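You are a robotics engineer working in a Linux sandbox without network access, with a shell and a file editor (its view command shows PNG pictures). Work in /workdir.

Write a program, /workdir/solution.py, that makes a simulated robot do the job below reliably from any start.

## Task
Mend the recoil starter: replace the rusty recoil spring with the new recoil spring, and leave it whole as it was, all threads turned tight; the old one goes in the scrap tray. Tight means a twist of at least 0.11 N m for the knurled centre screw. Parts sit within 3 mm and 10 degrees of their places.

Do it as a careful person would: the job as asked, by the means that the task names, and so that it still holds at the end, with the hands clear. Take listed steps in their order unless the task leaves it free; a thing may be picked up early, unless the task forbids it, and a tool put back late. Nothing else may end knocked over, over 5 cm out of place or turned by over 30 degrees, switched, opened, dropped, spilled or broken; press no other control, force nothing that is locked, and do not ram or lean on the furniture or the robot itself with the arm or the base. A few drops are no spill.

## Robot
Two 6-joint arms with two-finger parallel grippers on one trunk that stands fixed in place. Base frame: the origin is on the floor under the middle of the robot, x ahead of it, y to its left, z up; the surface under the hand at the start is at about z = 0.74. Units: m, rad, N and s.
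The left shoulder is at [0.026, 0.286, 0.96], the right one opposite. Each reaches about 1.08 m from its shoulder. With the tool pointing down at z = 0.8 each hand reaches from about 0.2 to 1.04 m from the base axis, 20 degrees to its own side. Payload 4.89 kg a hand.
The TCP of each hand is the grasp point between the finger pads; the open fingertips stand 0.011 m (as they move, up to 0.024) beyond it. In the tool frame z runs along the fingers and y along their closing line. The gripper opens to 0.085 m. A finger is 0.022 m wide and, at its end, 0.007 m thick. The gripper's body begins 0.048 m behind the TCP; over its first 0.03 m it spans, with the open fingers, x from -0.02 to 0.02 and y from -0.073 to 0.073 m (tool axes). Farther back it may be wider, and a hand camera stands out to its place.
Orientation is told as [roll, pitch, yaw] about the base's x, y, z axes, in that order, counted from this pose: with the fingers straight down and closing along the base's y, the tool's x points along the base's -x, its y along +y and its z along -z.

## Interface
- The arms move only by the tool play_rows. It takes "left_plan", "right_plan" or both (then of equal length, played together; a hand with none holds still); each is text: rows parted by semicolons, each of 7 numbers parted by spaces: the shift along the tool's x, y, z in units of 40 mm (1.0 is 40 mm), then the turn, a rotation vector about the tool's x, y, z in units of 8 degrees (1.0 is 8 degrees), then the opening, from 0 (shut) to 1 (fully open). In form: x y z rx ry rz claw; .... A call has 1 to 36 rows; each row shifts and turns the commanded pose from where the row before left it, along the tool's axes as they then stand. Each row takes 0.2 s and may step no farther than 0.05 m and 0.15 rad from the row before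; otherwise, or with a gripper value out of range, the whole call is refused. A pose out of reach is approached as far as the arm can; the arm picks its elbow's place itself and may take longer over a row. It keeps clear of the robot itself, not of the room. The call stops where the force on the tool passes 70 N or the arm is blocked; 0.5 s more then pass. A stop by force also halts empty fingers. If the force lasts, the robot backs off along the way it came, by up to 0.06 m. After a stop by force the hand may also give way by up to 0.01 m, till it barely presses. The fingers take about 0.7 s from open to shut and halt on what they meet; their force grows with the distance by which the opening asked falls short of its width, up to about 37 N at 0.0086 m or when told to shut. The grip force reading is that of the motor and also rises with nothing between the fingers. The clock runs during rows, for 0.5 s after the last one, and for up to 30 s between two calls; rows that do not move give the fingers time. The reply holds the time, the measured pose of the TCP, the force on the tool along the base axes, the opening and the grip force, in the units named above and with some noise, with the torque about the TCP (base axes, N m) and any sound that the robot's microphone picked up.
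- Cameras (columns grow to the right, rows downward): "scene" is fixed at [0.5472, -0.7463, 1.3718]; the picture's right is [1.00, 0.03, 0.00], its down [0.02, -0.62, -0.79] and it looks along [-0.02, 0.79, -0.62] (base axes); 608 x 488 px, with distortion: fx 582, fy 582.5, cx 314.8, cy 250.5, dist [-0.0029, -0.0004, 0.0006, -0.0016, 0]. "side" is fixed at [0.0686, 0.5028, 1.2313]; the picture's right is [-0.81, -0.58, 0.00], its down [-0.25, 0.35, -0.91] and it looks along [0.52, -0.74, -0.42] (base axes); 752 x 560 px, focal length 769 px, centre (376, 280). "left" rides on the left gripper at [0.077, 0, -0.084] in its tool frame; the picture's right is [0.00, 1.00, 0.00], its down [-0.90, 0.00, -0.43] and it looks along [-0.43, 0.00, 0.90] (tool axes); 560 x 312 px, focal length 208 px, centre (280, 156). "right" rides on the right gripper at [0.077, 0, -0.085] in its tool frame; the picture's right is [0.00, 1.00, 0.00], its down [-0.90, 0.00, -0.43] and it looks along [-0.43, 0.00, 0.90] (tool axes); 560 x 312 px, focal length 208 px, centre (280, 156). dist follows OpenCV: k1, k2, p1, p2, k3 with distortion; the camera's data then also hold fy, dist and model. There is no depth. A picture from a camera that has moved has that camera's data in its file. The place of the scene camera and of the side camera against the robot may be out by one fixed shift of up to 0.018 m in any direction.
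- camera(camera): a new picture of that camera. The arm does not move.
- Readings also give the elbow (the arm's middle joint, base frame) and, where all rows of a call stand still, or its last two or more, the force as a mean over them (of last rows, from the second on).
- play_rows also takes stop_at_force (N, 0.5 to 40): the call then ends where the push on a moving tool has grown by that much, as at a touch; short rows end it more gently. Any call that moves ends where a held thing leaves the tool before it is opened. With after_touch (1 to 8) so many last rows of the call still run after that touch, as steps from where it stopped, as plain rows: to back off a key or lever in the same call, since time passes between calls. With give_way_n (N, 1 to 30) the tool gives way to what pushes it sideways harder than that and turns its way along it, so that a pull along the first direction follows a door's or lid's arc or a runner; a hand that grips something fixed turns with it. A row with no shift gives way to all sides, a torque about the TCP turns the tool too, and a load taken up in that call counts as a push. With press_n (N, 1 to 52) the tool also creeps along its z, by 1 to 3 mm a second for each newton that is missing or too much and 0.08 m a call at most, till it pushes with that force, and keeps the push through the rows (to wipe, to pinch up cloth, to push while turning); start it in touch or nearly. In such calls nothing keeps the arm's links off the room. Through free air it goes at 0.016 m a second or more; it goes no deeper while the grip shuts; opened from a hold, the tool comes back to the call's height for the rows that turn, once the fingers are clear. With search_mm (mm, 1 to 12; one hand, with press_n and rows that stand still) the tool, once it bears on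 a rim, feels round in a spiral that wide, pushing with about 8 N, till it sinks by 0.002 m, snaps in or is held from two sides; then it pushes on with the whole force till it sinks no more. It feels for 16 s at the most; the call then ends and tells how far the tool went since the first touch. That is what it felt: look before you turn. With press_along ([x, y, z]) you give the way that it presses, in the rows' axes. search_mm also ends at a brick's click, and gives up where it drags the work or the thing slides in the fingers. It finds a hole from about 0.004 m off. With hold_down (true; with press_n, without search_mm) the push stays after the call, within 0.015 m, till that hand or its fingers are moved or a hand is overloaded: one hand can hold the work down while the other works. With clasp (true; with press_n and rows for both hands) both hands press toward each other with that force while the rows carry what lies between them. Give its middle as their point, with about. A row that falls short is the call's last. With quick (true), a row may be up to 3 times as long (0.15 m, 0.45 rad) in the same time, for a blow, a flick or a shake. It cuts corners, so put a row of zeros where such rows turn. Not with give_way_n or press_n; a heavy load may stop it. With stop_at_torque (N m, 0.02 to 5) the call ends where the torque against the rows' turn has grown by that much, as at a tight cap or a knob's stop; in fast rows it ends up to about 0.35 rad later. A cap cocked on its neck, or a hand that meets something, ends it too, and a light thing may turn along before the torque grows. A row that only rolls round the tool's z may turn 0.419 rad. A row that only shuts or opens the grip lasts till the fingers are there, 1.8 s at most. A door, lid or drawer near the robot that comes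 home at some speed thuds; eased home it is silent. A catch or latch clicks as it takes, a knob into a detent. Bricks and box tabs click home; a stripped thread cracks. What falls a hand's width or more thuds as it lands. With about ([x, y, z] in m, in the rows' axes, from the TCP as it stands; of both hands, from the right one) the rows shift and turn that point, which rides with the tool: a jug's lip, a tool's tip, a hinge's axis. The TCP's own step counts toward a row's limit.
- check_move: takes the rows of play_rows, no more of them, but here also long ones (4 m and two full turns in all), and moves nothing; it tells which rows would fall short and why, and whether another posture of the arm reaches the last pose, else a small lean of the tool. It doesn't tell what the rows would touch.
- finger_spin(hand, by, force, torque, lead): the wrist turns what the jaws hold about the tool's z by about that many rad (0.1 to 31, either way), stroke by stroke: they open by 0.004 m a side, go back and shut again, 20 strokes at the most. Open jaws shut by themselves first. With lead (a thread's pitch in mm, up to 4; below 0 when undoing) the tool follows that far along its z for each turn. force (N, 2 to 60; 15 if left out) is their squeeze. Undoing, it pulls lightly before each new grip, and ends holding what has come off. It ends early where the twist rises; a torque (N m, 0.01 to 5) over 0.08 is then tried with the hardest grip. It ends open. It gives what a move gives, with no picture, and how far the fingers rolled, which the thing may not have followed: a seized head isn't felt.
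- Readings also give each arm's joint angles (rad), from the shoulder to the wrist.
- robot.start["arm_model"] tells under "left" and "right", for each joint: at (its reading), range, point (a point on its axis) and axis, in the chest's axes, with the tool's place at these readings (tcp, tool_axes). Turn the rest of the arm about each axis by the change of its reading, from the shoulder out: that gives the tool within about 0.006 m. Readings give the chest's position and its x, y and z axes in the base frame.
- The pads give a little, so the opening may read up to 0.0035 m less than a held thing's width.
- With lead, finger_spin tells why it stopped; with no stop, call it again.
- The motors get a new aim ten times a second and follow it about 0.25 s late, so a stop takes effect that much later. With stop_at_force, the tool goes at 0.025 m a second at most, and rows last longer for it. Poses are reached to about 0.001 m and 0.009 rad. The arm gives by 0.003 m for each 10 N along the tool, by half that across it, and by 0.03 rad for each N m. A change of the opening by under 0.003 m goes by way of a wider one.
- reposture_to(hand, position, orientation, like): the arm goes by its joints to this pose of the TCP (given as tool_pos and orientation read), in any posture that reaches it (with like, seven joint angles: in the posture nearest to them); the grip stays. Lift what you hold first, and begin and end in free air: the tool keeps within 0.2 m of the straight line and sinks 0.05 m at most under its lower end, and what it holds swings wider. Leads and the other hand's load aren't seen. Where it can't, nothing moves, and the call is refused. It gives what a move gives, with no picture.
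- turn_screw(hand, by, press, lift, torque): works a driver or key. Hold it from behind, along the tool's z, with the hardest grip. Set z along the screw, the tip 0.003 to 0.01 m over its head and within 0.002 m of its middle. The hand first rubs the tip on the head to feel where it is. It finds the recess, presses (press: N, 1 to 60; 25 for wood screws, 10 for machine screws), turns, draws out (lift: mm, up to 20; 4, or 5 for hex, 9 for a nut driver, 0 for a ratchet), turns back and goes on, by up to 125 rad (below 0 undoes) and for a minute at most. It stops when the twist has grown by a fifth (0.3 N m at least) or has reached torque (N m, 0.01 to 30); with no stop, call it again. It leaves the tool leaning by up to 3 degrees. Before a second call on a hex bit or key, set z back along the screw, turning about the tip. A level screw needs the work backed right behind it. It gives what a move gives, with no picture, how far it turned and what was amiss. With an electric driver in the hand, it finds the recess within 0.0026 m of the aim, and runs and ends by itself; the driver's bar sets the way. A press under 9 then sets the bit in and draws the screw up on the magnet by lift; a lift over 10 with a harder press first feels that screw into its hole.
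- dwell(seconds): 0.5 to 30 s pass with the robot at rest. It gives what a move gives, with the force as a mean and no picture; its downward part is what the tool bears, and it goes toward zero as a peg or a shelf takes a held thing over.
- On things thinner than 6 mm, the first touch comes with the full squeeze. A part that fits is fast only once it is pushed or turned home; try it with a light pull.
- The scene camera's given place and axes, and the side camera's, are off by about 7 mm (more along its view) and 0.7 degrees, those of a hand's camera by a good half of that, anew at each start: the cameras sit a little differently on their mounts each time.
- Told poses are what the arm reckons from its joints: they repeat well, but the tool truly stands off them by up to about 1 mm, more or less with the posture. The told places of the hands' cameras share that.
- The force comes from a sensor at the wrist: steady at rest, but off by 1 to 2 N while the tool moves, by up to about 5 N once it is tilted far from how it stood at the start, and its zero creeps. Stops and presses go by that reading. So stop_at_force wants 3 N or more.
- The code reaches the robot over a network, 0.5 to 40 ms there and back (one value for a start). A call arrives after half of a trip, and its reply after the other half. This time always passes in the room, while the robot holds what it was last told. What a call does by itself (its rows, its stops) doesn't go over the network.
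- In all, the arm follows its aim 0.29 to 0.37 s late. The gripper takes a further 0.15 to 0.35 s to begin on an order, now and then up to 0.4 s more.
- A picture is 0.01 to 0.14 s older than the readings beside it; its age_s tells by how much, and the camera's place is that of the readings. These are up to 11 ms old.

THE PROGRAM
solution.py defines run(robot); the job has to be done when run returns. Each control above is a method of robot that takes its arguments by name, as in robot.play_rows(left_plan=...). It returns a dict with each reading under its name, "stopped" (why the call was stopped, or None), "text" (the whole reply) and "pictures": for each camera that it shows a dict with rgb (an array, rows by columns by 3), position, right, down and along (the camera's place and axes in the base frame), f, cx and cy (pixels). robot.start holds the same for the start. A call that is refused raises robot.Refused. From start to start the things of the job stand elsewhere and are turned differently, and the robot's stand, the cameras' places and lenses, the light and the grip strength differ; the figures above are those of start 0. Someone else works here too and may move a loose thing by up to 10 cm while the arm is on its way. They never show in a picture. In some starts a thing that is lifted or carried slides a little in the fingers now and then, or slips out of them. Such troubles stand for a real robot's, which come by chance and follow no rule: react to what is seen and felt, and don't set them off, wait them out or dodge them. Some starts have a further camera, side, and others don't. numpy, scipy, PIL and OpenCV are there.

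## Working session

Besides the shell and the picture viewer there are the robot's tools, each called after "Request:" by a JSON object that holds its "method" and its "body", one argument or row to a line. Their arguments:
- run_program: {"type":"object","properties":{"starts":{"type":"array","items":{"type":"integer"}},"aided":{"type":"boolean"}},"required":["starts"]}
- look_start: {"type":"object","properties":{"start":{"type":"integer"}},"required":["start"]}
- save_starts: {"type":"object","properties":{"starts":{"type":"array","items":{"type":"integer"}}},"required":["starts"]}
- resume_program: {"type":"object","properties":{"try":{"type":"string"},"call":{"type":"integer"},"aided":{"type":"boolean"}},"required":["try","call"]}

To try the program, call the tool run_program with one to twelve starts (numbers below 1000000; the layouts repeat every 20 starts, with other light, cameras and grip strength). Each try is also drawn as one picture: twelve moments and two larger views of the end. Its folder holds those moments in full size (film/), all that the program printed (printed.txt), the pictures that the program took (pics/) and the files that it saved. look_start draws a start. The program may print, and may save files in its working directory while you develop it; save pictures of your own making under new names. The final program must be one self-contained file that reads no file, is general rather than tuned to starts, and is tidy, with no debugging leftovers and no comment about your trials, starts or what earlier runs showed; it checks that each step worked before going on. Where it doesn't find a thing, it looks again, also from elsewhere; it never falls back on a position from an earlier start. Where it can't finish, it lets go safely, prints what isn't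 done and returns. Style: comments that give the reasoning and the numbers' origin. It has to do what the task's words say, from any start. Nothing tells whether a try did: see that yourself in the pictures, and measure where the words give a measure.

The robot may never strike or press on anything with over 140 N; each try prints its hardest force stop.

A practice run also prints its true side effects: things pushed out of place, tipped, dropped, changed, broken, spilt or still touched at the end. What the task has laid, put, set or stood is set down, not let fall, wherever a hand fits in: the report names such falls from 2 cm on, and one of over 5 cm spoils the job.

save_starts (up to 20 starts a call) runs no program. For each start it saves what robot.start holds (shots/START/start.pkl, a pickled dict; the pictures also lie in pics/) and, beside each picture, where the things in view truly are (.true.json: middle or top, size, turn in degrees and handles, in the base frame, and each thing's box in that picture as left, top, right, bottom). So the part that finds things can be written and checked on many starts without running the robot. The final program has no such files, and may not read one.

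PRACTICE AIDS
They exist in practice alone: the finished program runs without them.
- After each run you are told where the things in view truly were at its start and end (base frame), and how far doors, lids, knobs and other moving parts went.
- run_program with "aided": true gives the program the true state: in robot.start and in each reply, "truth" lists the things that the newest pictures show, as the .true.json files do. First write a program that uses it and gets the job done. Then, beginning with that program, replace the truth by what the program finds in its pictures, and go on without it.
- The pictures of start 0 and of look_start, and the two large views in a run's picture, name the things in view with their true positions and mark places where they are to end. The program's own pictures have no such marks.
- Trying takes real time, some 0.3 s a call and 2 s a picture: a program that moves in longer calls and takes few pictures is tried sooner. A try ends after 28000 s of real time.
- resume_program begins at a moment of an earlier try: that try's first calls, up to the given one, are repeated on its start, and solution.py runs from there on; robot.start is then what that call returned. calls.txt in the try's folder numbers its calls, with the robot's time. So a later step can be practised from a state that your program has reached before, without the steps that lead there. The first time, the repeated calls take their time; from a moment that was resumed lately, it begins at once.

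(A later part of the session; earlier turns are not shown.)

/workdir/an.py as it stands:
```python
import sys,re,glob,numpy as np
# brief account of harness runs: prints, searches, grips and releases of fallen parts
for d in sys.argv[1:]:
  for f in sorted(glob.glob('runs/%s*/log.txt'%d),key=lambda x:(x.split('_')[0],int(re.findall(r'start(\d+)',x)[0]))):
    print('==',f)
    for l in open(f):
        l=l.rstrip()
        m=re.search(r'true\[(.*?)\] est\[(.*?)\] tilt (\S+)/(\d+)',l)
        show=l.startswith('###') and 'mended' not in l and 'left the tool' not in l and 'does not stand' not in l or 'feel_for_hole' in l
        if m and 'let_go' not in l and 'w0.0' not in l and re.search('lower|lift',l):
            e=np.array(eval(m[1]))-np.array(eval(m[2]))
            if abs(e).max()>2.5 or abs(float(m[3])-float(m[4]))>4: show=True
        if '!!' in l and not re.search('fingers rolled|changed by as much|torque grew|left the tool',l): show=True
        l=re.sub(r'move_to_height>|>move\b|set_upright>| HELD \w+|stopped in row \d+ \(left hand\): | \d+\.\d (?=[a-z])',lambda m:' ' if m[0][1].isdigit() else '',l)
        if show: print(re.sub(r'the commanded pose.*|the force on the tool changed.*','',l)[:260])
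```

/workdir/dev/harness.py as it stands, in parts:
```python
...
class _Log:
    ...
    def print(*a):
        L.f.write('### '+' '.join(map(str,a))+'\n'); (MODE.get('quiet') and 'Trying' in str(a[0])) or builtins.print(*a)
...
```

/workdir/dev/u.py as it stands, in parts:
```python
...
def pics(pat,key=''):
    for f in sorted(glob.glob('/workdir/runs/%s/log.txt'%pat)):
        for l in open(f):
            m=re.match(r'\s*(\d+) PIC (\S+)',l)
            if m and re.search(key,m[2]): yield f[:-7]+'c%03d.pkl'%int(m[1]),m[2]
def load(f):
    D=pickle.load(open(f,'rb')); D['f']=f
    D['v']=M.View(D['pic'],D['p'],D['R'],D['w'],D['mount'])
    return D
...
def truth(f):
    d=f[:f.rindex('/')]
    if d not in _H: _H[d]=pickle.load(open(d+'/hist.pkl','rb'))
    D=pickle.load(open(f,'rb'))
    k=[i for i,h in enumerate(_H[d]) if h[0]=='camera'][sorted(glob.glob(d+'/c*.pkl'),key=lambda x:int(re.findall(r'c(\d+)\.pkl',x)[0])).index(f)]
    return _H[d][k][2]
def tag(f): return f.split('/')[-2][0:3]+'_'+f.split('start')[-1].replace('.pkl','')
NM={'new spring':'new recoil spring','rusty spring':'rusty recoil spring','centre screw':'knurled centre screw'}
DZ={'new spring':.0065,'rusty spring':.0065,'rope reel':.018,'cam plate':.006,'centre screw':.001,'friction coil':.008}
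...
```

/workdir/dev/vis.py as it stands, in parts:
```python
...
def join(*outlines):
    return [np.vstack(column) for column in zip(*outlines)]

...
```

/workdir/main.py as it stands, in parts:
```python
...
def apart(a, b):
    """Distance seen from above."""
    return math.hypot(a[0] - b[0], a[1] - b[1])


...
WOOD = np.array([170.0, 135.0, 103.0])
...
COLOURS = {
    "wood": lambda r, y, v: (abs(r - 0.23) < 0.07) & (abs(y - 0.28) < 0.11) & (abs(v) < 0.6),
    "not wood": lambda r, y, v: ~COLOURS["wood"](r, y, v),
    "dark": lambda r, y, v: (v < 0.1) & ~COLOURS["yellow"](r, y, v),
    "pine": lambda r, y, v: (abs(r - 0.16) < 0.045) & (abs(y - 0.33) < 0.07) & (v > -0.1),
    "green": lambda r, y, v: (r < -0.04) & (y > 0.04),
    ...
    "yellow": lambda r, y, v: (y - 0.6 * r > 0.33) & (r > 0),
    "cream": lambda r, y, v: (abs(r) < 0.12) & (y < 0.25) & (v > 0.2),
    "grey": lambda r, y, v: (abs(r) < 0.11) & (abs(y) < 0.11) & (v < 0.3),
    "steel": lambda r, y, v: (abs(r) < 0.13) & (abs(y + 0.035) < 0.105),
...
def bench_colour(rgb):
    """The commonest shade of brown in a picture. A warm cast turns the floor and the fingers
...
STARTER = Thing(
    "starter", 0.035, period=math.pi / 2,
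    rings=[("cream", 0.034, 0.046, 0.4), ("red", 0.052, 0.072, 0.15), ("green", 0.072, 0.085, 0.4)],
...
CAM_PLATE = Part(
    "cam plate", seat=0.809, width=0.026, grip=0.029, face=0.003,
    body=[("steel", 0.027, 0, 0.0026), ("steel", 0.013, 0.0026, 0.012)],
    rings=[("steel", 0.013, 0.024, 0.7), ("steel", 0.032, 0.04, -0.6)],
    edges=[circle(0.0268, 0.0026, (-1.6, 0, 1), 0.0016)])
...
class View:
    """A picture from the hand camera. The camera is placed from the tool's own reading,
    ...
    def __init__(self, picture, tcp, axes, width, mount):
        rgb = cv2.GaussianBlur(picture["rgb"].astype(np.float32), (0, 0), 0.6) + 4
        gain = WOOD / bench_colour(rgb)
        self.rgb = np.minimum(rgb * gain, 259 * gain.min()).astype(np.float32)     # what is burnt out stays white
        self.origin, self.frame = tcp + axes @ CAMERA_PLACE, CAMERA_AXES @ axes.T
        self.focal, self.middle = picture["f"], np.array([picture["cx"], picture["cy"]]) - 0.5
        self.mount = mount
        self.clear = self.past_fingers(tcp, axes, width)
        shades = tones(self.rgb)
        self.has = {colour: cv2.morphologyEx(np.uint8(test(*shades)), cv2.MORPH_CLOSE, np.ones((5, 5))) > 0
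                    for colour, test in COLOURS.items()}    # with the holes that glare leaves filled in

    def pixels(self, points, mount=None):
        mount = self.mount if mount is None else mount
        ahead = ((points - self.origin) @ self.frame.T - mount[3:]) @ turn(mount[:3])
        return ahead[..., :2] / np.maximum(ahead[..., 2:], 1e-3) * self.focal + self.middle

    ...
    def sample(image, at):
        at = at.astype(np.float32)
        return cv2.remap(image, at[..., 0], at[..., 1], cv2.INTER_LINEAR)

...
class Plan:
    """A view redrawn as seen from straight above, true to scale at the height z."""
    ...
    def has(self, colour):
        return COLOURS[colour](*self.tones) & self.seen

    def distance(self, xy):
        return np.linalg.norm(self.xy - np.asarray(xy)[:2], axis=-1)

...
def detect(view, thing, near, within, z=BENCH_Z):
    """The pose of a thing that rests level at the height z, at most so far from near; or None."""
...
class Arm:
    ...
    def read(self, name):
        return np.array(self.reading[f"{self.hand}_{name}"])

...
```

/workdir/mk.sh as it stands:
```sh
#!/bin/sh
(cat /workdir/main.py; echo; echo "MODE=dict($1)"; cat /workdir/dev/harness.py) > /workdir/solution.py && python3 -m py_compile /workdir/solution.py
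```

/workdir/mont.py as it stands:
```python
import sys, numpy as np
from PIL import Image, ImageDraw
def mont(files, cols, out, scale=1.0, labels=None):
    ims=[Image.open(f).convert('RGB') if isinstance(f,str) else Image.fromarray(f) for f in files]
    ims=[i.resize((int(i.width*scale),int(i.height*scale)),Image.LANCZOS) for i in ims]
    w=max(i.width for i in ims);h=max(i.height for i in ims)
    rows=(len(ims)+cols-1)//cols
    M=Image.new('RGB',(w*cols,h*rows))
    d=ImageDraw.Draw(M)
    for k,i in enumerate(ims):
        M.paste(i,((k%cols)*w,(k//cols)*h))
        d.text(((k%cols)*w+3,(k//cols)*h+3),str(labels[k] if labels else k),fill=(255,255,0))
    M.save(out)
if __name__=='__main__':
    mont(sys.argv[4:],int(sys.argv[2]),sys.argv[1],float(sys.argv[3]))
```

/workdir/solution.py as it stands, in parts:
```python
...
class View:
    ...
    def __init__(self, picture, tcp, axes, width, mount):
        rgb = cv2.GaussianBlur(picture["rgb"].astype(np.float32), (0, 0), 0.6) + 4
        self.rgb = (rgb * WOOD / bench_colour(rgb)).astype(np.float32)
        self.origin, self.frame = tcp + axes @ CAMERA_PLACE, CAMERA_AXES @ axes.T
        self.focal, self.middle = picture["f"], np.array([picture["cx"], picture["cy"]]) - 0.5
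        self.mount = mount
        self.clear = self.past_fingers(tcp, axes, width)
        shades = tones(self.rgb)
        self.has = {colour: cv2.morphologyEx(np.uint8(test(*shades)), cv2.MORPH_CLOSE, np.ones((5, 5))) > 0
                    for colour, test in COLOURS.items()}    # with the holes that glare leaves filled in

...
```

```bash
cd /workdir && sed -i 's/("steel", 0.032, 0.04, -0.6)/("grey", 0.032, 0.04, -0.6)/' main.py && cd dev && cat > t17.py <<'E'
from u import *
import collections
# re-run the logged detections offline, optionally under a further cast (r,y target) and gain, with clipping
parts=[M.NEW_SPRING,M.OLD_SPRING,M.REEL,M.CAM_PLATE,M.SCREW]
res=collections.defaultdict(list); sup=[]
FI=M.fit
def fit(*a,**k):
    r=FI(*a,**k); sup.append(r[1]); return r
M.fit=fit
cast=eval(sys.argv[1])
def load2(f):
    D=pickle.load(open(f,'rb')); pic=dict(D['pic'])
    if cast:
        im=pic['rgb'].astype(np.float32); b=M.bench_colour(im+4)-4
        want=cast[2]*np.exp([cast[0],0,-cast[1]]); g=want/b
        burnt=(im.min(-1)>=245)
        im=im*g; im[burnt]=255
        pic['rgb']=np.uint8(np.clip(im,0,255))
    D['v']=M.View(pic,D['p'],D['R'],D['w'],D['mount']); return D
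for pat in sys.argv[2:]:
  for f in sorted(glob.glob('/workdir/runs/%s/log.txt'%pat)):
    L=open(f).read().split('\n'); cur=None
    for l in L:
        m=re.match(r'\s*(\d+) PIC (\S+)',l)
        if m: cur=(f[:-7]+'c%03d.pkl'%int(m[1]),m[2]); D=None; continue
        m=re.match(r'\s+DET (.*) z(\S+) sup (\S+) off (\S+)',l)
        if not m: continue
        th=[p for p in vars(M).values() if isinstance(p,M.Thing) and p.name==m[1]][0]; z=float(m[2])
        T=truth(cur[0]); D=D or load2(cur[0])
        if th in parts:
            t=T.get(NM.get(th.name,th.name))
            if not t or t.get('tilt') or abs(t['centre'][2]-DZ[th.name]-z)>0.003: continue
            xy=np.array(t['centre'][:2])
            if M.apart(xy,D['p'])>0.03 and D['p'][2]<1: continue
        elif th is M.TRAY: 
            xy=np.array(T['scrap tray']['centre'][:2]) if 'scrap tray' in T else None
            if D.get('held'): continue
        elif th is M.STARTER or th is M.STAND:
            e=re.search(r'post \[(.*?)\] stand \[(.*?)\]','\n'.join(L)); xy=np.array(e[1 if th is M.STARTER else 2].split(),float)
        else: continue
        if xy is None: continue
        hi=D['p'][2]>1; sup.clear()
        p=M.detect(D['v'],th,xy,0.3 if hi else 0.02,z)
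        res[th.name,z,'high' if hi else 'low'].append((max(sup,default=0),99 if p is None else M.apart(p,xy)*1e3,tag(cur[0])))
for k,v in sorted(res.items()):
    v.sort(); print(k,len(v),'sup %.2f %.2f'%(v[0][0],v[1][0]),'err med %.1f max %.1f'%(np.median([x[1] for x in v]),max(x[1] for x in v if x[1]<99)),'FAIL',[x[2] for x in v if x[1]==99][:4],sum(x[1]==99 for x in v))
E
(python3 t17.py None '043*' > o1.txt &  python3 t17.py '(0.06,0.15,165)' '036*' > o2.txt; wait;  python3 t17.py '(0.37,0.42,165)' '036*' > o3.txt &  python3 t17.py '(0.37,0.42,90)' '036*' > o4.txt; wait); cat o1.txt; for i in 2 3 4; do echo; grep -v '\[\] 0' o$i.txt; done
```

```text
('cam plate', 0.74, 'low') 33 sup 1.00 1.00 err med 0.6 max 1.0 FAIL [] 0
('cam plate', 0.809, 'low') 27 sup 0.70 0.74 err med 0.6 max 1.2 FAIL [] 0
('centre screw', 0.762, 'low') 27 sup 0.67 0.73 err med 0.8 max 1.7 FAIL [] 0
('new spring', 0.74, 'high') 9 sup 0.49 0.54 err med 0.8 max 2.5 FAIL [] 0
('new spring', 0.74, 'low') 19 sup 0.74 0.94 err med 0.6 max 1.4 FAIL [] 0
('new spring', 0.754, 'low') 9 sup 0.81 0.82 err med 0.6 max 1.5 FAIL [] 0
('rope reel', 0.74, 'low') 34 sup 0.85 0.90 err med 0.6 max 1.2 FAIL [] 0
('rope reel', 0.767, 'low') 29 sup 0.91 0.97 err med 0.5 max 1.2 FAIL [] 0
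('rusty spring', 0.744, 'low') 9 sup 0.88 0.89 err med 0.7 max 1.1 FAIL [] 0
('rusty spring', 0.754, 'low') 18 sup 0.28 0.32 err med 0.8 max 1.4 FAIL [] 0
('scrap tray', 0.74, 'high') 9 sup 0.96 0.97 err med 1.3 max 2.0 FAIL [] 0
('scrap tray', 0.74, 'low') 9 sup 1.00 1.00 err med 0.8 max 1.1 FAIL [] 0
('screw stand', 0.74, 'high') 9 sup 0.99 1.00 err med 3.9 max 4.9 FAIL [] 0
('screw stand', 0.74, 'low') 9 sup 0.98 1.00 err med 0.0 max 0.0 FAIL [] 0
('starter', 0.74, 'high') 9 sup 0.62 0.84 err med 4.2 max 9.9 FAIL [] 0

('screw stand', 0.74, 'high') 10 sup 0.18 0.21 err med 99.0 max 6.5 FAIL ['036_43/c010', '036_45/c010', '036_41/c010', '036_44/c010'] 8
('screw stand', 0.74, 'low') 10 sup 0.00 0.00 err med 99.0 max 0.0 FAIL ['036_42/c023', '036_43/c023', '036_44/c023', '036_45/c023'] 8

('cam plate', 0.809, 'low') 30 sup 0.56 0.58 err med 0.5 max 1.0 FAIL ['036_45/c165', '036_45/c062', '036_45/c065'] 3
('screw stand', 0.74, 'high') 10 sup 0.21 0.22 err med 99.0 max 6.5 FAIL ['036_45/c010', '036_43/c010', '036_41/c010', '036_46/c010'] 9
('screw stand', 0.74, 'low') 10 sup 0.00 0.00 err med 99.0 max 0.0 FAIL ['036_42/c023', '036_43/c023', '036_45/c023', '036_47/c023'] 8
```

```bash
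cd /workdir/dev && cat > t18.py <<'E'
from u import *
R=[]
for lf in sorted(glob.glob('/workdir/runs/0[34]*/log.txt')):
    txt=open(lf).read(); e=re.search(r'stand \[(.*?)\]',txt)
    if not e: continue
    xy=np.array(e[1].split(),float)
    for m in re.finditer(r'(\d+) PIC \S+\n\s+DET screw stand',txt):
        f=lf[:-7]+'c%03d.pkl'%int(m[1]); D=load(f); v=D['v']
        pl=M.Plan(v,xy,0.06,0.7485); d=pl.distance(xy); ring=(d>0.013)&(d<0.026)&pl.seen
        raw=v.sample(D['pic']['rgb'],v.pixels(np.dstack([pl.xy,np.full(d.shape,0.7485)])))
        b=M.bench_colour(D['pic']['rgb'].astype(np.float32)+4)-4
        R.append((np.median(raw[ring],0).tolist(),b.round().tolist(),[round(float(np.median(t[ring])),2) for t in pl.tones],round(float(pl.has('pine')[ring].mean()),2),round(D['p'][2],1),tag(f)))
R.sort(key=lambda x:-max(x[0]))
for r in R[:8]+R[len(R)//2:len(R)//2+2]+R[-2:]: print(r)
print(np.percentile([r[2] for r in R],[0,5,50,95,100],axis=0), min(r[3] for r in R))
E
python3 t18.py
```

```text
([243.0, 202.0, 142.0], [211.0, 165.0, 119.0], [0.17, 0.3, 0.2], 0.95, np.float64(1.1), '036_46/c010')
([239.0, 200.0, 142.0], [210.0, 163.0, 121.0], [0.16, 0.31, 0.19], 1.0, np.float64(1.1), '043_223/c010')
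([226.0, 176.0, 118.0], [191.0, 138.0, 95.0], [0.15, 0.3, 0.24], 0.98, np.float64(1.1), '037_56/c010')
([225.0, 192.0, 143.0], [190.0, 151.0, 116.0], [0.16, 0.31, 0.23], 0.94, np.float64(1.1), '032_17/c010')
([224.0, 185.0, 134.5], [186.0, 143.0, 108.0], [0.16, 0.3, 0.25], 1.0, np.float64(1.1), '043_237/c010')
([222.0, 184.0, 128.0], [192.0, 149.0, 105.0], [0.17, 0.29, 0.21], 0.94, np.float64(1.1), '035_7/c010')
([217.0, 179.0, 129.0], [190.0, 146.0, 106.0], [0.16, 0.28, 0.2], 0.69, np.float64(1.1), '030_13/c010')
([215.0, 177.0, 128.0], [190.0, 146.0, 106.0], [0.16, 0.28, 0.19], 0.67, np.float64(1.1), '031_13/c010')
([183.0, 153.0, 109.0], [158.0, 122.0, 90.0], [0.15, 0.31, 0.22], 0.98, np.float64(0.9), '037_57/c023')
([181.0, 145.0, 99.0], [152.0, 111.0, 79.0], [0.15, 0.32, 0.25], 0.98, np.float64(0.9), '034_11/c023')
([146.0, 122.0, 88.0], [126.0, 96.0, 73.0], [0.14, 0.32, 0.23], 0.98, np.float64(0.9), '032_14/c023')
([141.0, 118.0, 87.0], [131.0, 101.0, 78.0], [0.15, 0.32, 0.15], 0.98, np.float64(0.9), '037_55/c023')
[[0.14   0.28   0.07  ]
 [0.15   0.29   0.14  ]
 [0.16   0.31   0.22  ]
 [0.17   0.32   0.2745]
 [0.18   0.32   0.32  ]] 0.67
```

```bash
cd /workdir && python3 - <<'E'
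s=open('main.py').read()
s=s.replace('''        gain = WOOD / bench_colour(rgb)
        self.rgb = np.minimum(rgb * gain, 259 * gain.min()).astype(np.float32)     # what is burnt out stays white
''','''        self.rgb = (rgb * WOOD / bench_colour(rgb)).astype(np.float32)
''')
s=s.replace('''    "cream": lambda r, y, v: (abs(r) < 0.12) & (y < 0.25) & (v > 0.2),
''','''    "cream": lambda r, y, v: (abs(r) < 0.12) & (y < 0.25) & (v > 0.2) | COLOURS["burnt out"](r, y, v),
    "burnt out": lambda r, y, v: (abs(r) < 0.22) & (y < 0.2) & (v > 0.35),
''')
s=s.replace('''"pine": lambda r, y, v: (abs(r - 0.16) < 0.045) & (abs(y - 0.33) < 0.07) & (v > -0.1),''','''"pine": lambda r, y, v: (abs(r - 0.135) < 0.07) & (abs(y - 0.32) < 0.07) & (v > -0.1),''')
open('main.py','w').write(s)
E
cd dev; (python3 t17.py None '043*' > o1.txt &  python3 t17.py '(0.06,0.15,165)' '036*' > o2.txt; wait;  python3 t17.py '(0.35,0.40,155)' '036*' > o3.txt &  python3 t17.py None '03[67]*' > o4.txt; wait); cut -c1-70 o1.txt; for i in 1 2 3 4; do echo; grep -v '\[\] 0' o$i.txt; done;  python3 t14.py '043*' '036*' | grep -B1 '^  ' | grep -v blue
```

```text
('cam plate', 0.74, 'low') 33 sup 1.00 1.00 err med 0.6 max 1.0 FAIL [
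('cam plate', 0.809, 'low') 27 sup 0.70 0.74 err med 0.6 max 1.2 FAIL 
('centre screw', 0.762, 'low') 27 sup 0.67 0.73 err med 0.8 max 1.7 FA
('new spring', 0.74, 'high') 9 sup 0.53 0.54 err med 1.4 max 2.5 FAIL 
('new spring', 0.74, 'low') 19 sup 0.72 0.94 err med 0.6 max 1.4 FAIL 
('new spring', 0.754, 'low') 9 sup 0.81 0.82 err med 0.6 max 1.5 FAIL 
('rope reel', 0.74, 'low') 34 sup 0.87 0.90 err med 0.6 max 1.3 FAIL [
('rope reel', 0.767, 'low') 29 sup 0.94 0.97 err med 0.5 max 1.2 FAIL 
('rusty spring', 0.744, 'low') 9 sup 0.88 0.89 err med 0.7 max 1.1 FAI
('rusty spring', 0.754, 'low') 18 sup 0.28 0.32 err med 0.8 max 1.4 FA
('scrap tray', 0.74, 'high') 9 sup 0.96 0.97 err med 1.3 max 2.0 FAIL 
('scrap tray', 0.74, 'low') 9 sup 1.00 1.00 err med 0.8 max 1.1 FAIL [
('screw stand', 0.74, 'high') 9 sup 0.99 1.00 err med 3.9 max 4.8 FAIL
('screw stand', 0.74, 'low') 9 sup 0.98 1.00 err med 0.0 max 0.0 FAIL 
('starter', 0.74, 'high') 9 sup 0.62 0.84 err med 4.2 max 9.8 FAIL [] 




('new spring', 0.74, 'high') 19
('new spring', 0.74, 'low') 41
('new spring', 0.754, 'low') 19
--
('scrap tray', 0.74, 'high') 19
      grey 0.7 [(0.83, '41/c030'), (1.0, '216/c030')] med 1.00
```

```bash
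cd /workdir && python3 - <<'E'
s=open('main.py').read()
s=s.replace('''"starter", 0.035, period=math.pi / 2,''','''"starter", 0.035, period=math.pi / 2, support=0.45,''')
s=s.replace('''"cam plate", seat=0.809, width=0.026, grip=0.029, face=0.003,''','''"cam plate", seat=0.809, width=0.026, grip=0.029, face=0.003, support=0.5,''')
open('main.py','w').write(s)
E
cd dev && cat > t19.py <<'E'
from u import *
for run in sorted(glob.glob('/workdir/runs/043*')+glob.glob('/workdir/runs/03[67]*')):
    run=run.split('/')[-1]
    fs=[f for f,st in pics(run,'calibrate')][:4]; Ds=[pickle.load(open(f,'rb')) for f in fs]
    mount=np.zeros(6); vs=[M.View(D['pic'],D['p'],D['R'],D['w'],mount) for D in Ds]
    t=truth(fs[0])['rope reel']
    g=np.array([*Ds[0]['p'][:2],0.74,0,0,math.radians(t['yaw']+90)])
    s,_=M.fit(vs[:1],M.STARTER,g,[0.02,0.02,0,0,0,0.1],snap=24)
    s,sup=M.fit(vs,M.STARTER,s,[0.02,0.02,0,0,0,0.1],(8,5,3,2,2),24,calibrate=True)
    print(run[9:],'%.2f'%sup,((s[:2]-t['centre'][:2])*1e3).round(1),end='; ')
E
python3 t19.py
```

```text
40 0.86 [-0.1  0.1]; 41 0.87 [-0.   0.8]; 42 0.86 [0.2 0.3]; 43 0.87 [ 1.1 -0.2]; 44 0.88 [ 0.1 -0. ]; 45 0.86 [-0.2 -0.2]; 46 0.89 [ 0.  -0.1]; 47 0.87 [ 0.2 -0.1]; 48 0.87 [-0.2  0. ]; 49 0.87 [-0.1  0.1]; 50 0.88 [-0.  -0.1]; 51 0.89 [-0.  -0.3]; 52 0.88 [-0.  -0.1]; 53 0.88 [-0.4 -0.7]; 54 0.88 [-0.2  0.1]; 55 0.86 [ 0.1 -0.2]; 56 0.89 [-0.1 -0.1]; 57 0.87 [ 0.1 -0.5]; 216 0.88 [-0.2  0.3]; 219 0.88 [-0.7 -0.8]; 223 0.85 [-0.3  0.6]; 232 0.87 [-0.1  0.2]; 237 0.87 [-0.6  0.3]; 247 0.88 [-0.2 -0.1]; 269 0.88 [-0.2 -0. ]; 278 0.87 [0.2 0.6]; 50 0.87 [-0.2 -0.1]; 
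```

```bash
cd /workdir && ./mk.sh "drop=('cam plate','rusty spring'),tops=('onto_bench','into_tray'),phases=(0,1,0),tip=(0.5,1.2),quiet=1,steps=[0,1,2,3,4,5]"
```

```text
(no output)
```

Request:
{"method": "run_program", "body": {
  "starts": [50,56,61,62,63,65,73,74],
  "aided": true
}}

```text
start 50: the program ran to its end; ended at 545 s after 195 calls; force stops 0; side effects: none; picture: runs/044_start50/film.png
truly, at the start (base frame, m): new recoil spring middle [0.504, 0.193, 0.747], turned 23.0 degrees; rope reel middle [0.66, 0.17, 0.785], turned -90.0 degrees; yellow starter pawl middle [0.66, 0.152, 0.8], turned -90.0 degrees; yellow starter pawl middle [0.66, 0.188, 0.8], turned 90.0 degrees; friction coil middle [0.66, 0.17, 0.801], turned -90.0 degrees; cam plate middle [0.66, 0.17, 0.815], turned -90.0 degrees; knurled centre screw middle [0.66, 0.17, 0.823], turned -90.0 degrees; scrap tray top [0.62, -0.135, 0.744], turned 90.0 degrees; scrap tray middle [0.62, -0.135, 0.754], turned -90.0 degrees; starter leaflet middle [0.974, 0.14, 0.873], turned -94.0 degrees
truly, at the end (base frame, m): new recoil spring middle [0.504, 0.193, 0.747], turned 23.0 degrees; rope reel middle [0.501, 0.035, 0.758], turned -90.0 degrees; yellow starter pawl middle [0.501, 0.017, 0.773], turned -88.0 degrees; yellow starter pawl middle [0.501, 0.054, 0.773], turned 91.0 degrees; friction coil middle [0.501, 0.035, 0.774], turned -90.0 degrees; cam plate middle [0.581, 0.355, 0.746], turned -67.0 degrees; knurled centre screw middle [0.65, 0.005, 0.763], turned 81.0 degrees; rusty recoil spring middle [0.62, -0.136, 0.75], turned -36.0 degrees; scrap tray top [0.62, -0.135, 0.744], turned 90.0 degrees; scrap tray middle [0.62, -0.135, 0.754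], turned -90.0 degrees; bronze pivot bush middle [0.69, -0.47, 0.757], turned -90.0 degrees; rubber damper middle [0.748, -0.47, 0.756], turned -90.0 degrees
The starter is mended, and the rusty spring is in the scrap tray.

start 56: the program ran to its end; ended at 672 s after 230 calls; force stops 0; side effects: none; picture: runs/044_start56/film.png
truly, at the start (base frame, m): new recoil spring middle [0.409, 0.037, 0.747], turned -149.0 degrees; rope reel middle [0.56, 0.07, 0.785], turned -90.0 degrees; yellow starter pawl middle [0.56, 0.052, 0.8], turned -90.0 degrees; yellow starter pawl middle [0.56, 0.089, 0.8], turned 90.0 degrees; cam plate middle [0.56, 0.07, 0.815], turned -90.0 degrees; knurled centre screw middle [0.56, 0.07, 0.823], turned -90.0 degrees; scrap tray top [0.52, -0.235, 0.744], turned 90.0 degrees; scrap tray middle [0.52, -0.235, 0.754], turned -90.0 degrees; rubber damper middle [0.648, -0.57, 0.756], turned -90.0 degrees; blue retaining cap middle [0.706, -0.57, 0.754], turned -90.0 degrees; bronze pivot bush middle [0.59, -0.57, 0.757], turned -90.0 degrees; starter leaflet middle [0.789, 0.073, 0.873], turned -100.0 degrees; rubber damper middle [0.648, -0.62, 0.756], turned -90.0 degrees; blue retaining cap middle [0.706, -0.62, 0.754], turned -90.0 degrees; bronze pivot bush middle [0.59, -0.62, 0.757], turned -90.0 degrees; hand cleaner tin middle [1.015, -0.48, 0.79], turned -100.0 degrees
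truly, at the end (base frame, m): new recoil spring middle [0.409, 0.037, 0.747], turned -149.0 degrees; rope reel middle [0.56, 0.07, 0.785], turned -90.0 degrees; yellow starter pawl middle [0.56, 0.052, 0.8], turned -90.0 degrees; yellow starter pawl middle [0.56, 0.089, 0.8], turned 90.0 degrees; friction coil middle [0.56, 0.07, 0.801], turned -90.0 degrees; cam plate middle [0.326, -0.127, 0.746], turned 60.0 degrees; knurled centre screw middle [0.55, -0.095, 0.763], turned 80.0 degrees; scrap tray top [0.52, -0.235, 0.744], turned 90.0 degrees; scrap tray middle [0.52, -0.235, 0.754], turned -90.0 degrees; bronze pivot bush middle [0.59, -0.57, 0.757], turned -90.0 degrees; bronze pivot bush middle [0.59, -0.62, 0.757], turned -90.0 degrees; rubber damper middle [0.648, -0.57, 0.756], turned -90.0 degrees; rubber damper middle [0.648, -0.62, 0.756], turned -90.0 degrees
Stopped: the cam plate cannot be set upright. Not done: take the cam plate off; take the reel off; put the rusty spring in the scrap tray.

start 61: the program ran to its end; ended at 540 s after 192 calls; force stops 0; side effects: none; picture: runs/044_start61/film.png
truly, at the start (base frame, m): new recoil spring middle [0.64, -0.095, 0.747], turned -176.0 degrees; rope reel middle [0.71, 0.12, 0.785], turned -90.0 degrees; yellow starter pawl middle [0.71, 0.102, 0.8], turned -90.0 degrees; yellow starter pawl middle [0.71, 0.138, 0.8], turned 90.0 degrees; cam plate middle [0.71, 0.12, 0.815], turned -90.0 degrees; knurled centre screw middle [0.71, 0.12, 0.823], turned -90.0 degrees; scrap tray top [0.506, -0.076, 0.744], turned -88.0 degrees; scrap tray middle [0.506, -0.076, 0.754], turned 92.0 degrees; starter leaflet middle [0.935, 0.215, 0.873], turned -77.0 degrees
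truly, at the end (base frame, m): new recoil spring middle [0.64, -0.095, 0.747], turned -176.0 degrees; rope reel middle [0.534, 0.118, 0.758], turned -89.0 degrees; yellow starter pawl middle [0.534, 0.1, 0.773], turned -91.0 degrees; yellow starter pawl middle [0.533, 0.137, 0.773], turned 89.0 degrees; friction coil middle [0.535, 0.118, 0.774], turned -89.0 degrees; cam plate middle [0.645, 0.304, 0.746], turned -23.0 degrees; knurled centre screw middle [0.7, -0.045, 0.763], turned -169.0 degrees; rusty recoil spring middle [0.496, -0.077, 0.75], turned -79.0 degrees; scrap tray top [0.506, -0.076, 0.744], turned -88.0 degrees; scrap tray middle [0.506, -0.076, 0.754], turned 92.0 degrees
The starter is mended, and the rusty spring is in the scrap tray.

start 62: the program ran to its end; ended at 536 s after 194 calls; force stops 0; side effects: none; picture: runs/044_start62/film.png
truly, at the start (base frame, m): new recoil spring middle [0.431, -0.126, 0.747], turned 6.0 degrees; rope reel middle [0.51, 0.02, 0.785], turned -90.0 degrees; yellow starter pawl middle [0.51, 0.002, 0.8], turned -90.0 degrees; yellow starter pawl middle [0.51, 0.038, 0.8], turned 90.0 degrees; friction coil middle [0.51, 0.02, 0.801], turned -90.0 degrees; cam plate middle [0.51, 0.02, 0.815], turned -90.0 degrees; knurled centre screw middle [0.51, 0.02, 0.823], turned -90.0 degrees; scrap tray top [0.47, -0.285, 0.744], turned 90.0 degrees; scrap tray middle [0.47, -0.285, 0.754], turned -90.0 degrees; starter leaflet middle [0.754, -0.097, 0.873], turned -106.0 degrees; bronze pivot bush middle [0.54, -0.62, 0.757], turned -90.0 degrees; rubber damper middle [0.598, -0.62, 0.756], turned -90.0 degrees; blue retaining cap middle [0.656, -0.62, 0.754], turned -90.0 degrees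; bronze pivot bush middle [0.54, -0.67, 0.757], turned -90.0 degrees; starter grips carton middle [0.95, 0.35, 0.78], turned -83.0 degrees; rubber damper middle [0.598, -0.67, 0.756], turned -90.0 degrees
truly, at the end (base frame, m): new recoil spring middle [0.431, -0.126, 0.747], turned 6.0 degrees; rope reel middle [0.345, 0.156, 0.758], turned -90.0 degrees; yellow starter pawl middle [0.346, 0.137, 0.773], turned -90.0 degrees; yellow starter pawl middle [0.345, 0.174, 0.773], turned 90.0 degrees; friction coil middle [0.345, 0.156, 0.774], turned -90.0 degrees; cam plate middle [0.47, 0.205, 0.746], turned -158.0 degrees; knurled centre screw middle [0.5, -0.146, 0.763], turned 86.0 degrees; rusty recoil spring middle [0.467, -0.288, 0.75], turned 20.0 degrees; scrap tray top [0.47, -0.285, 0.744], turned 90.0 degrees; scrap tray middle [0.47, -0.285, 0.754], turned -90.0 degrees; starter leaflet middle [0.754, -0.097, 0.873], turned -106.0 degrees; bronze pivot bush middle [0.54, -0.62, 0.757], turned -90.0 degrees; bronze pivot bush middle [0.54, -0.67, 0.757], turned -90.0 degrees; rubber damper middle [0.598, -0.62, 0.756], turned -90.0 degrees; rubber damper middle [0.598, -0.67, 0.756], turned -90.0 degrees
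The starter is mended, and the rusty spring is in the scrap tray.

start 63: the program ran to its end; ended at 575 s after 192 calls; force stops 0; side effects: none; picture: runs/044_start63/film.png
truly, at the start (base frame, m): new recoil spring middle [0.389, -0.006, 0.747], turned 168.0 degrees; rope reel middle [0.56, 0.17, 0.785], turned -90.0 degrees; yellow starter pawl middle [0.56, 0.152, 0.8], turned -90.0 degrees; yellow starter pawl middle [0.56, 0.188, 0.8], turned 90.0 degrees; friction coil middle [0.56, 0.17, 0.801], turned -90.0 degrees; cam plate middle [0.56, 0.17, 0.815], turned -90.0 degrees; knurled centre screw middle [0.56, 0.17, 0.823], turned -90.0 degrees; scrap tray top [0.52, -0.135, 0.744], turned 90.0 degrees; scrap tray middle [0.52, -0.135, 0.754], turned -90.0 degrees; bronze pivot bush middle [0.59, -0.47, 0.757], turned -90.0 degrees; rubber damper middle [0.648, -0.47, 0.756], turned -90.0 degrees; blue retaining cap middle [0.706, -0.47, 0.754], turned -90.0 degrees; bronze pivot bush middle [0.59, -0.52, 0.757], turned -90.0 degrees
truly, at the end (base frame, m): new recoil spring middle [0.389, -0.006, 0.747], turned 168.0 degrees; rope reel middle [0.385, 0.17, 0.758], turned -90.0 degrees; yellow starter pawl middle [0.386, 0.152, 0.773], turned -90.0 degrees; yellow starter pawl middle [0.385, 0.189, 0.773], turned 90.0 degrees; friction coil middle [0.386, 0.17, 0.774], turned -90.0 degrees; cam plate middle [0.47, 0.355, 0.746], turned 114.0 degrees; knurled centre screw middle [0.55, 0.004, 0.763], turned 88.0 degrees; rusty recoil spring middle [0.516, -0.136, 0.75], turned -23.0 degrees; scrap tray top [0.52, -0.135, 0.744], turned 90.0 degrees; scrap tray middle [0.52, -0.135, 0.754], turned -90.0 degrees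; bronze pivot bush middle [0.59, -0.47, 0.757], turned -90.0 degrees; bronze pivot bush middle [0.59, -0.52, 0.757], turned -90.0 degrees; rubber damper middle [0.648, -0.47, 0.756], turned -90.0 degrees; rubber damper middle [0.648, -0.52, 0.756], turned -90.0 degrees
The starter is mended, and the rusty spring is in the scrap tray.

start 65: the program ran to its end; ended at 636 s after 222 calls; force stops 0; side effects: none; picture: runs/044_start65/film.png
truly, at the start (base frame, m): new recoil spring middle [0.314, -0.028, 0.747], turned -146.0 degrees; rope reel middle [0.51, 0.02, 0.785], turned -90.0 degrees; yellow starter pawl middle [0.51, 0.002, 0.8], turned -90.0 degrees; yellow starter pawl middle [0.51, 0.038, 0.8], turned 90.0 degrees; friction coil middle [0.51, 0.02, 0.801], turned -90.0 degrees; cam plate middle [0.51, 0.02, 0.815], turned -90.0 degrees; knurled centre screw middle [0.51, 0.02, 0.823], turned -90.0 degrees; scrap tray top [0.47, -0.285, 0.744], turned 90.0 degrees; scrap tray middle [0.47, -0.285, 0.754], turned -90.0 degrees; starter leaflet middle [0.797, -0.002, 0.873], turned -78.0 degrees
truly, at the end (base frame, m): 
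Stopped: the cam plate cannot be set upright. Not done: take the cam plate off; take the reel off; put the rusty spring in the scrap tray.

start 73: the program ran to its end; ended at 433 s after 179 calls; force stops 0; side effects: none; picture: runs/044_start73/film.png
truly, at the start (base frame, m): new recoil spring middle [0.802, -0.026, 0.747], turned -95.0 degrees; rope reel middle [0.771, 0.163, 0.785], turned -45.0 degrees; yellow starter pawl middle [0.784, 0.15, 0.8], turned -45.0 degrees; yellow starter pawl middle [0.758, 0.176, 0.8], turned 135.0 degrees; cam plate middle [0.771, 0.163, 0.815], turned -45.0 degrees; knurled centre screw middle [0.771, 0.163, 0.823], turned -45.0 degrees; scrap tray top [0.958, -0.081, 0.744], turned 135.0 degrees
truly, at the end (base frame, m): new recoil spring middle [0.802, -0.026, 0.747], turned -95.0 degrees; rope reel middle [0.64, 0.292, 0.758], turned -45.0 degrees; yellow starter pawl middle [0.653, 0.279, 0.773], turned -45.0 degrees; yellow starter pawl middle [0.627, 0.305, 0.773], turned 135.0 degrees; friction coil middle [0.64, 0.292, 0.774], turned -45.0 degrees; cam plate middle [0.641, 0.033, 0.746], turned 145.0 degrees; knurled centre screw middle [0.88, 0.038, 0.763], turned -117.0 degrees; rusty recoil spring middle [0.954, -0.08, 0.75], turned 46.0 degrees; scrap tray top [0.958, -0.081, 0.744], turned 135.0 degrees; scrap tray middle [0.958, -0.081, 0.754], turned -45.0 degrees; starter leaflet middle [0.957, 0.32, 0.873], turned -63.0 degrees; bronze pivot bush middle [1.245, -0.269, 0.757], turned -45.0 degrees
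The starter is mended, and the rusty spring is in the scrap tray.

start 74: the program ran to its end; ended at 801 s after 288 calls; force stops 0; side effects: none; picture: runs/044_start74/film.png
truly, at the start (base frame, m): new recoil spring middle [0.389, 0.05, 0.747], turned 16.0 degrees; rope reel middle [0.56, 0.02, 0.785], turned -90.0 degrees; yellow starter pawl middle [0.56, 0.002, 0.8], turned -90.0 degrees; yellow starter pawl middle [0.56, 0.038, 0.8], turned 90.0 degrees; cam plate middle [0.56, 0.02, 0.815], turned -90.0 degrees; knurled centre screw middle [0.56, 0.02, 0.823], turned -90.0 degrees; scrap tray top [0.369, -0.213, 0.744], turned -61.0 degrees; scrap tray middle [0.369, -0.213, 0.754], turned 119.0 degrees; starter leaflet middle [0.897, -0.046, 0.873], turned -106.0 degrees
truly, at the end (base frame, m): new recoil spring middle [0.389, 0.05, 0.747], turned 16.0 degrees; rope reel middle [0.395, 0.18, 0.758], turned -90.0 degrees; yellow starter pawl middle [0.395, 0.162, 0.773], turned -90.0 degrees; yellow starter pawl middle [0.395, 0.199, 0.773], turned 90.0 degrees; cam plate middle [0.521, 0.205, 0.746], turned -98.0 degrees; knurled centre screw middle [0.55, -0.144, 0.763], turned 80.0 degrees; rusty recoil spring middle [0.361, -0.15, 0.75], turned 25.0 degrees; scrap tray top [0.354, -0.188, 0.744], turned -65.0 degrees; scrap tray middle [0.354, -0.188, 0.754], turned 115.0 degrees; bronze pivot bush middle [0.59, -0.62, 0.757], turned -90.0 degrees; rubber damper middle [0.648, -0.62, 0.756], turned -90.0 degrees
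Stopped: the rusty spring cannot be set upright. Not done: put the rusty spring in the scrap tray.
```

```bash
cd /workdir; grep -h DROP runs/044*/log.txt | cut -c1-120; python3 an.py 044_start56 | grep -v 'out of reach' | cut -c1-190 | head -40
```

```text
### DROP call 82 z862 cam plate onto_bench carry 0/11: [-96.0, 30.0] z751 tilt 12 yaw -120.0
### DROP call 171 z857 rusty spring into_tray carry 0/16: [-80.0, -211.0] z746 tilt 180 yaw 39.0
### DROP call 83 z862 cam plate onto_bench carry 0/10: [-95.0, 150.0] z746 tilt 180 yaw -52.0
### DROP call 78 z862 cam plate onto_bench carry 0/10: [-36.0, -12.0] z796 tilt 37 yaw -100.0
### DROP call 167 z858 rusty spring into_tray carry 0/15: [-140.0, 52.0] z755 tilt 158 yaw -27.0
### DROP call 83 z862 cam plate onto_bench carry 0/10: [19.0, 95.0] z754 tilt 20 yaw -43.0
### DROP call 168 z858 rusty spring into_tray carry 0/16: [-13.0, -119.0] z752 tilt 167 yaw 98.0
### DROP call 80 z862 cam plate onto_bench carry 0/11: [-41.0, 98.0] z751 tilt 11 yaw -93.0
### DROP call 171 z858 rusty spring into_tray carry 0/16: [-27.0, -122.0] z752 tilt 14 yaw -86.0
### DROP call 80 z862 cam plate onto_bench carry 0/10: [42.0, 119.0] z746 tilt 180 yaw -97.0
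### DROP call 78 z863 cam plate onto_bench carry 0/10: [-119.0, -74.0] z746 tilt 0 yaw 145.0
### DROP call 145 z856 rusty spring into_tray carry 0/15: [94.0, -60.0] z746 tilt 180 yaw 33.0
### DROP call 86 z862 cam plate onto_bench carry 0/10: [-19.0, 114.0] z746 tilt 0 yaw -90.0
### DROP call 137 z858 rusty spring into_tray carry 0/16: [-175.0, -194.0] z750 tilt 180 yaw -155.0
== runs/044_start56/log.txt
### DROP call 83 z862 cam plate onto_bench carry 0/10: [-95.0, 150.0] z746 tilt 180 yaw -52.0
### FALLEN 99 cam plate views 3 like 0.92 err [0.2, -0.2, 0.6] slant [-82.0, 177.0] true [-95.0, 150.0] z746 tilt 180
### FALLEN 105 cam plate views 3 like 0.89 err [0.5, 0.1, 1.1] slant [168.0, 175.0] true [-95.0, 150.0] z746 tilt 180
### Trying again: the cam plate is not in the fingers.
### FALLEN 126 cam plate views 3 like 0.89 err [-0.6, -0.5, 1.2] slant [-179.0, 174.0] true [-93.0, 159.0] z746 tilt 180
### Trying again: the cam plate is not in the fingers.
### FALLEN 140 cam plate views 3 like 0.88 err [-0.2, -0.4, 1.6] slant [162.0, 173.0] true [-89.0, 159.0] z746 tilt 180
### Trying again: the cam plate is not in the fingers.
### FALLEN 156 cam plate views 3 like 0.89 err [-0.2, -0.6, 1.8] slant [157.0, 172.0] true [-84.0, 152.0] z746 tilt 180
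162  turn_over>carry>lift>move p[476.2, 221.0, 863.6] o[0.0, -0.0, 1.94] w52.5 F[0.3, -0.8, -1.3] p true[-0.4, -0.8, 18.7] est[-0.3, -0.3, 16.8] tilt 179/172
164  turn_over>lower_onto>lower>move p[354.3, -130.1, 770.4] o[0.0, -0.0, -2.36] w52.5 F[-0.1, -0.7, 1.0] p true[0.6, -1.0, 18.5] est[-0.3, -0.3, 16.8] tilt 179/172 !! 
### FALLEN 174 cam plate views 3 like 0.88 err [-0.4, -0.6, 2.0] slant [175.0, 171.0] true [-206.0, -200.0] z746 tilt 179
### Trying again: the cam plate is not in the fingers.
### FALLEN 191 cam plate views 3 like 0.90 err [1.5, -0.3, 7.7] slant [-8.0, 9.0] true [-205.0, -209.0] z746 tilt 180
### Trying again: the cam plate is not in the fingers.
### FALLEN 207 cam plate views 3 like 0.90 err [0.9, -0.8, 7.5] slant [-14.0, 7.0] true [-213.0, -214.0] z746 tilt 180
### Trying again: the cam plate is not in the fingers.
### FALLEN 221 cam plate views 3 like 0.89 err [1.1, -0.3, 7.8] slant [-29.0, 9.0] true [-217.0, -206.0] z746 tilt 180
### Trying again: the cam plate is not in the fingers.
### Stopped: the cam plate cannot be set upright. Not done: take the cam plate off; take the reel off; put the rusty spring in the scrap tray.
```

```bash
cd /workdir && sed -n '/^10[6-9] \|^11[0-9] /p' runs/044_start56/log.txt | cut -c1-230; echo; sed -n '/^17[5-9] \|^18[0-3] /p' runs/044_start56/log.txt | cut -c1-230; python3 an.py 044_start74 | grep -v 'out of reach' | cut -c1-190 | head -30
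```

```text
106  366.1 set_upright>find_lane>map_bench>views_from_high>grip p[465.6, 220.7, 880.2] o[0.0, -0.0, 1.57] w85.1 F[-0.1, -1.0, 0.1]
107  368.8 set_upright>find_lane>map_bench>views_from_high>travel>move_to_height>move p[465.0, 219.5, 1120.8] o[0.0, -0.0, 1.57] w85.1 F[-0.3, -1.2, -0.2]
108  372.3 set_upright>find_lane>map_bench>views_from_high>travel>move p[310.4, 69.6, 1120.7] o[0.0, 0.0, 0.0] w85.1 F[0.0, -0.7, 0.0]
109 PIC set_upright>find_lane>map_bench>views_from_high>look
110  373.7 set_upright>turn_over>take_fallen>grip p[310.4, 69.6, 1120.7] o[0.0, 0.0, 0.0] w68.4 F[0.2, -0.4, -0.1]
111  376.4 set_upright>turn_over>take_fallen>travel>move p[465.9, 219.6, 1120.8] o[0.0, 0.0, 0.0] w68.4 F[-0.1, -1.0, 0.1]
112  379.3 set_upright>turn_over>take_fallen>travel>move p[465.9, 219.9, 879.8] o[-0.0, 0.0, 0.0] w68.4 F[0.1, -0.7, 0.1]
113  384.0 set_upright>turn_over>take_fallen>reach_for>settle>move p[466.5, 219.8, 793.6] o[-0.0, 0.0, 0.0] w68.4 F[0.4, -0.6, 0.3]
114  385.3 set_upright>turn_over>take_fallen>reach_for>settle>move p[466.6, 219.8, 793.7] o[-0.0, 0.0, 0.0] w68.4 F[0.2, -0.6, 0.1]
115  386.6 set_upright>turn_over>take_fallen>reach_for>settle>move p[466.0, 220.2, 793.7] o[0.0, 0.0, 0.0] w68.4 F[-0.1, -0.6, 0.0]
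116  388.7 set_upright>turn_over>take_fallen>reach_for>move p[465.6, 220.6, 773.6] o[0.0, 0.0, 0.0] w68.4 F[0.1, -0.7, 0.4]
117  391.0 set_upright>turn_over>take_fallen>close_on>grip p[466.1, 219.8, 775.7] o[0.0, -0.0, 0.0] w0.0 F[-0.5, -1.8, 7.1]
118  392.7 set_upright>withdraw>let_go>grip p[466.1, 219.8, 775.8] o[0.0, -0.0, 0.0] w30.0 F[-0.1, -1.2, 0.3]
119  398.2 set_upright>withdraw>move_to_height>move p[465.1, 219.9, 879.0] o[0.0, -0.0, 0.0] w30.0 F[-0.3, -0.9, -0.4]

175  537.6 set_upright>turn_over>take_fallen>grip p[354.2, -129.5, 880.3] o[0.0, 0.0, 1.56] w68.4 F[-0.1, -0.6, -0.3]
176  545.5 set_upright>turn_over>take_fallen>travel>move p[353.8, -129.5, 880.2] o[-0.0, 0.0, 3.05] w68.4 F[-0.3, -0.7, 0.2]
177  546.4 set_upright>turn_over>take_fallen>travel>move p[353.8, -129.5, 880.3] o[-0.0, 0.0, 3.05] w68.4 F[-0.5, -0.4, 0.2]
178  551.3 set_upright>turn_over>take_fallen>reach_for>settle>move p[354.1, -129.9, 789.4] o[-0.0, 0.0, 3.05] w68.4 F[-0.4, -0.9, 0.5]
179  552.6 set_upright>turn_over>take_fallen>reach_for>settle>move p[354.1, -129.9, 789.5] o[-0.0, 0.0, 3.05] w68.4 F[-0.3, -0.9, 0.3]
180  553.9 set_upright>turn_over>take_fallen>reach_for>settle>move p[354.8, -130.6, 789.5] o[-0.0, 0.0, 3.05] w68.4 F[0.1, -1.0, 0.2]
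181  555.8 set_upright>turn_over>take_fallen>reach_for>move p[354.2, -130.4, 770.1] o[-0.0, 0.0, 3.05] w68.4 F[0.1, -0.6, 0.1]
182  557.9 set_upright>turn_over>take_fallen>close_on>grip p[354.6, -131.3, 775.8] o[0.0, 0.0, 3.05] w0.0 F[-0.4, 0.5, 11.8]
183  559.6 set_upright>withdraw>let_go>grip p[354.6, -131.3, 775.9] o[0.0, 0.0, 3.05] w30.0 F[-0.1, -1.0, 0.0]
== runs/044_start74/log.txt
### DROP call 86 z862 cam plate onto_bench carry 0/10: [-19.0, 114.0] z746 tilt 0 yaw -90.0
### DROP call 137 z858 rusty spring into_tray carry 0/16: [-175.0, -194.0] z750 tilt 180 yaw -155.0
### Trying again: the fingers met something on their way down to the rusty spring.
### Trying again: the fingers met something on their way down to the rusty spring.
### FALLEN 171 rusty spring views 3 like 0.91 err [0.1, 1.5, 2.7] slant [37.0, 14.0] true [-175.0, -194.0] z750 tilt 180
### Trying again: the rusty spring is not in the fingers.
### FALLEN 192 rusty spring views 3 like 0.92 err [0.2, 0.3, 0.9] slant [-89.0, 10.0] true [-169.0, -208.0] z750 tilt 180
### Trying again: the rusty spring is not in the fingers.
### FALLEN 206 rusty spring views 3 like 0.91 err [0.8, 0.7, 2.1] slant [141.0, 167.0] true [-169.0, -186.0] z750 tilt 180
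### Trying again: the fingers met something on their way down to the rusty spring.
### FALLEN 218 rusty spring views 3 like 0.90 err [0.6, 0.4, 3.2] slant [118.0, 165.0] true [-169.0, -186.0] z750 tilt 180
### Trying again: the fingers met something on their way down to the rusty spring.
### FALLEN 230 rusty spring views 3 like 0.90 err [0.5, 0.3, 3.2] slant [112.0, 165.0] true [-169.0, -186.0] z750 tilt 180
### Trying again: the fingers met something on their way down to the rusty spring.
### FALLEN 244 rusty spring views 3 like 0.90 err [-0.1, -0.2, 3.2] slant [125.0, 165.0] true [-169.0, -186.0] z750 tilt 180
### Trying again: the rusty spring is not in the fingers.
### FALLEN 261 rusty spring views 3 like 0.92 err [0.1, 0.8, 2.4] slant [77.0, 167.0] true [-180.0, -174.0] z750 tilt 180
### Trying again: the rusty spring is not in the fingers.
### FALLEN 278 rusty spring views 3 like 0.92 err [0.5, -0.4, 2.0] slant [-64.0, 12.0] true [-183.0, -176.0] z750 tilt 180
### Trying again: the rusty spring is not in the fingers.
### Stopped: the rusty spring cannot be set upright. Not done: put the rusty spring in the scrap tray.
```

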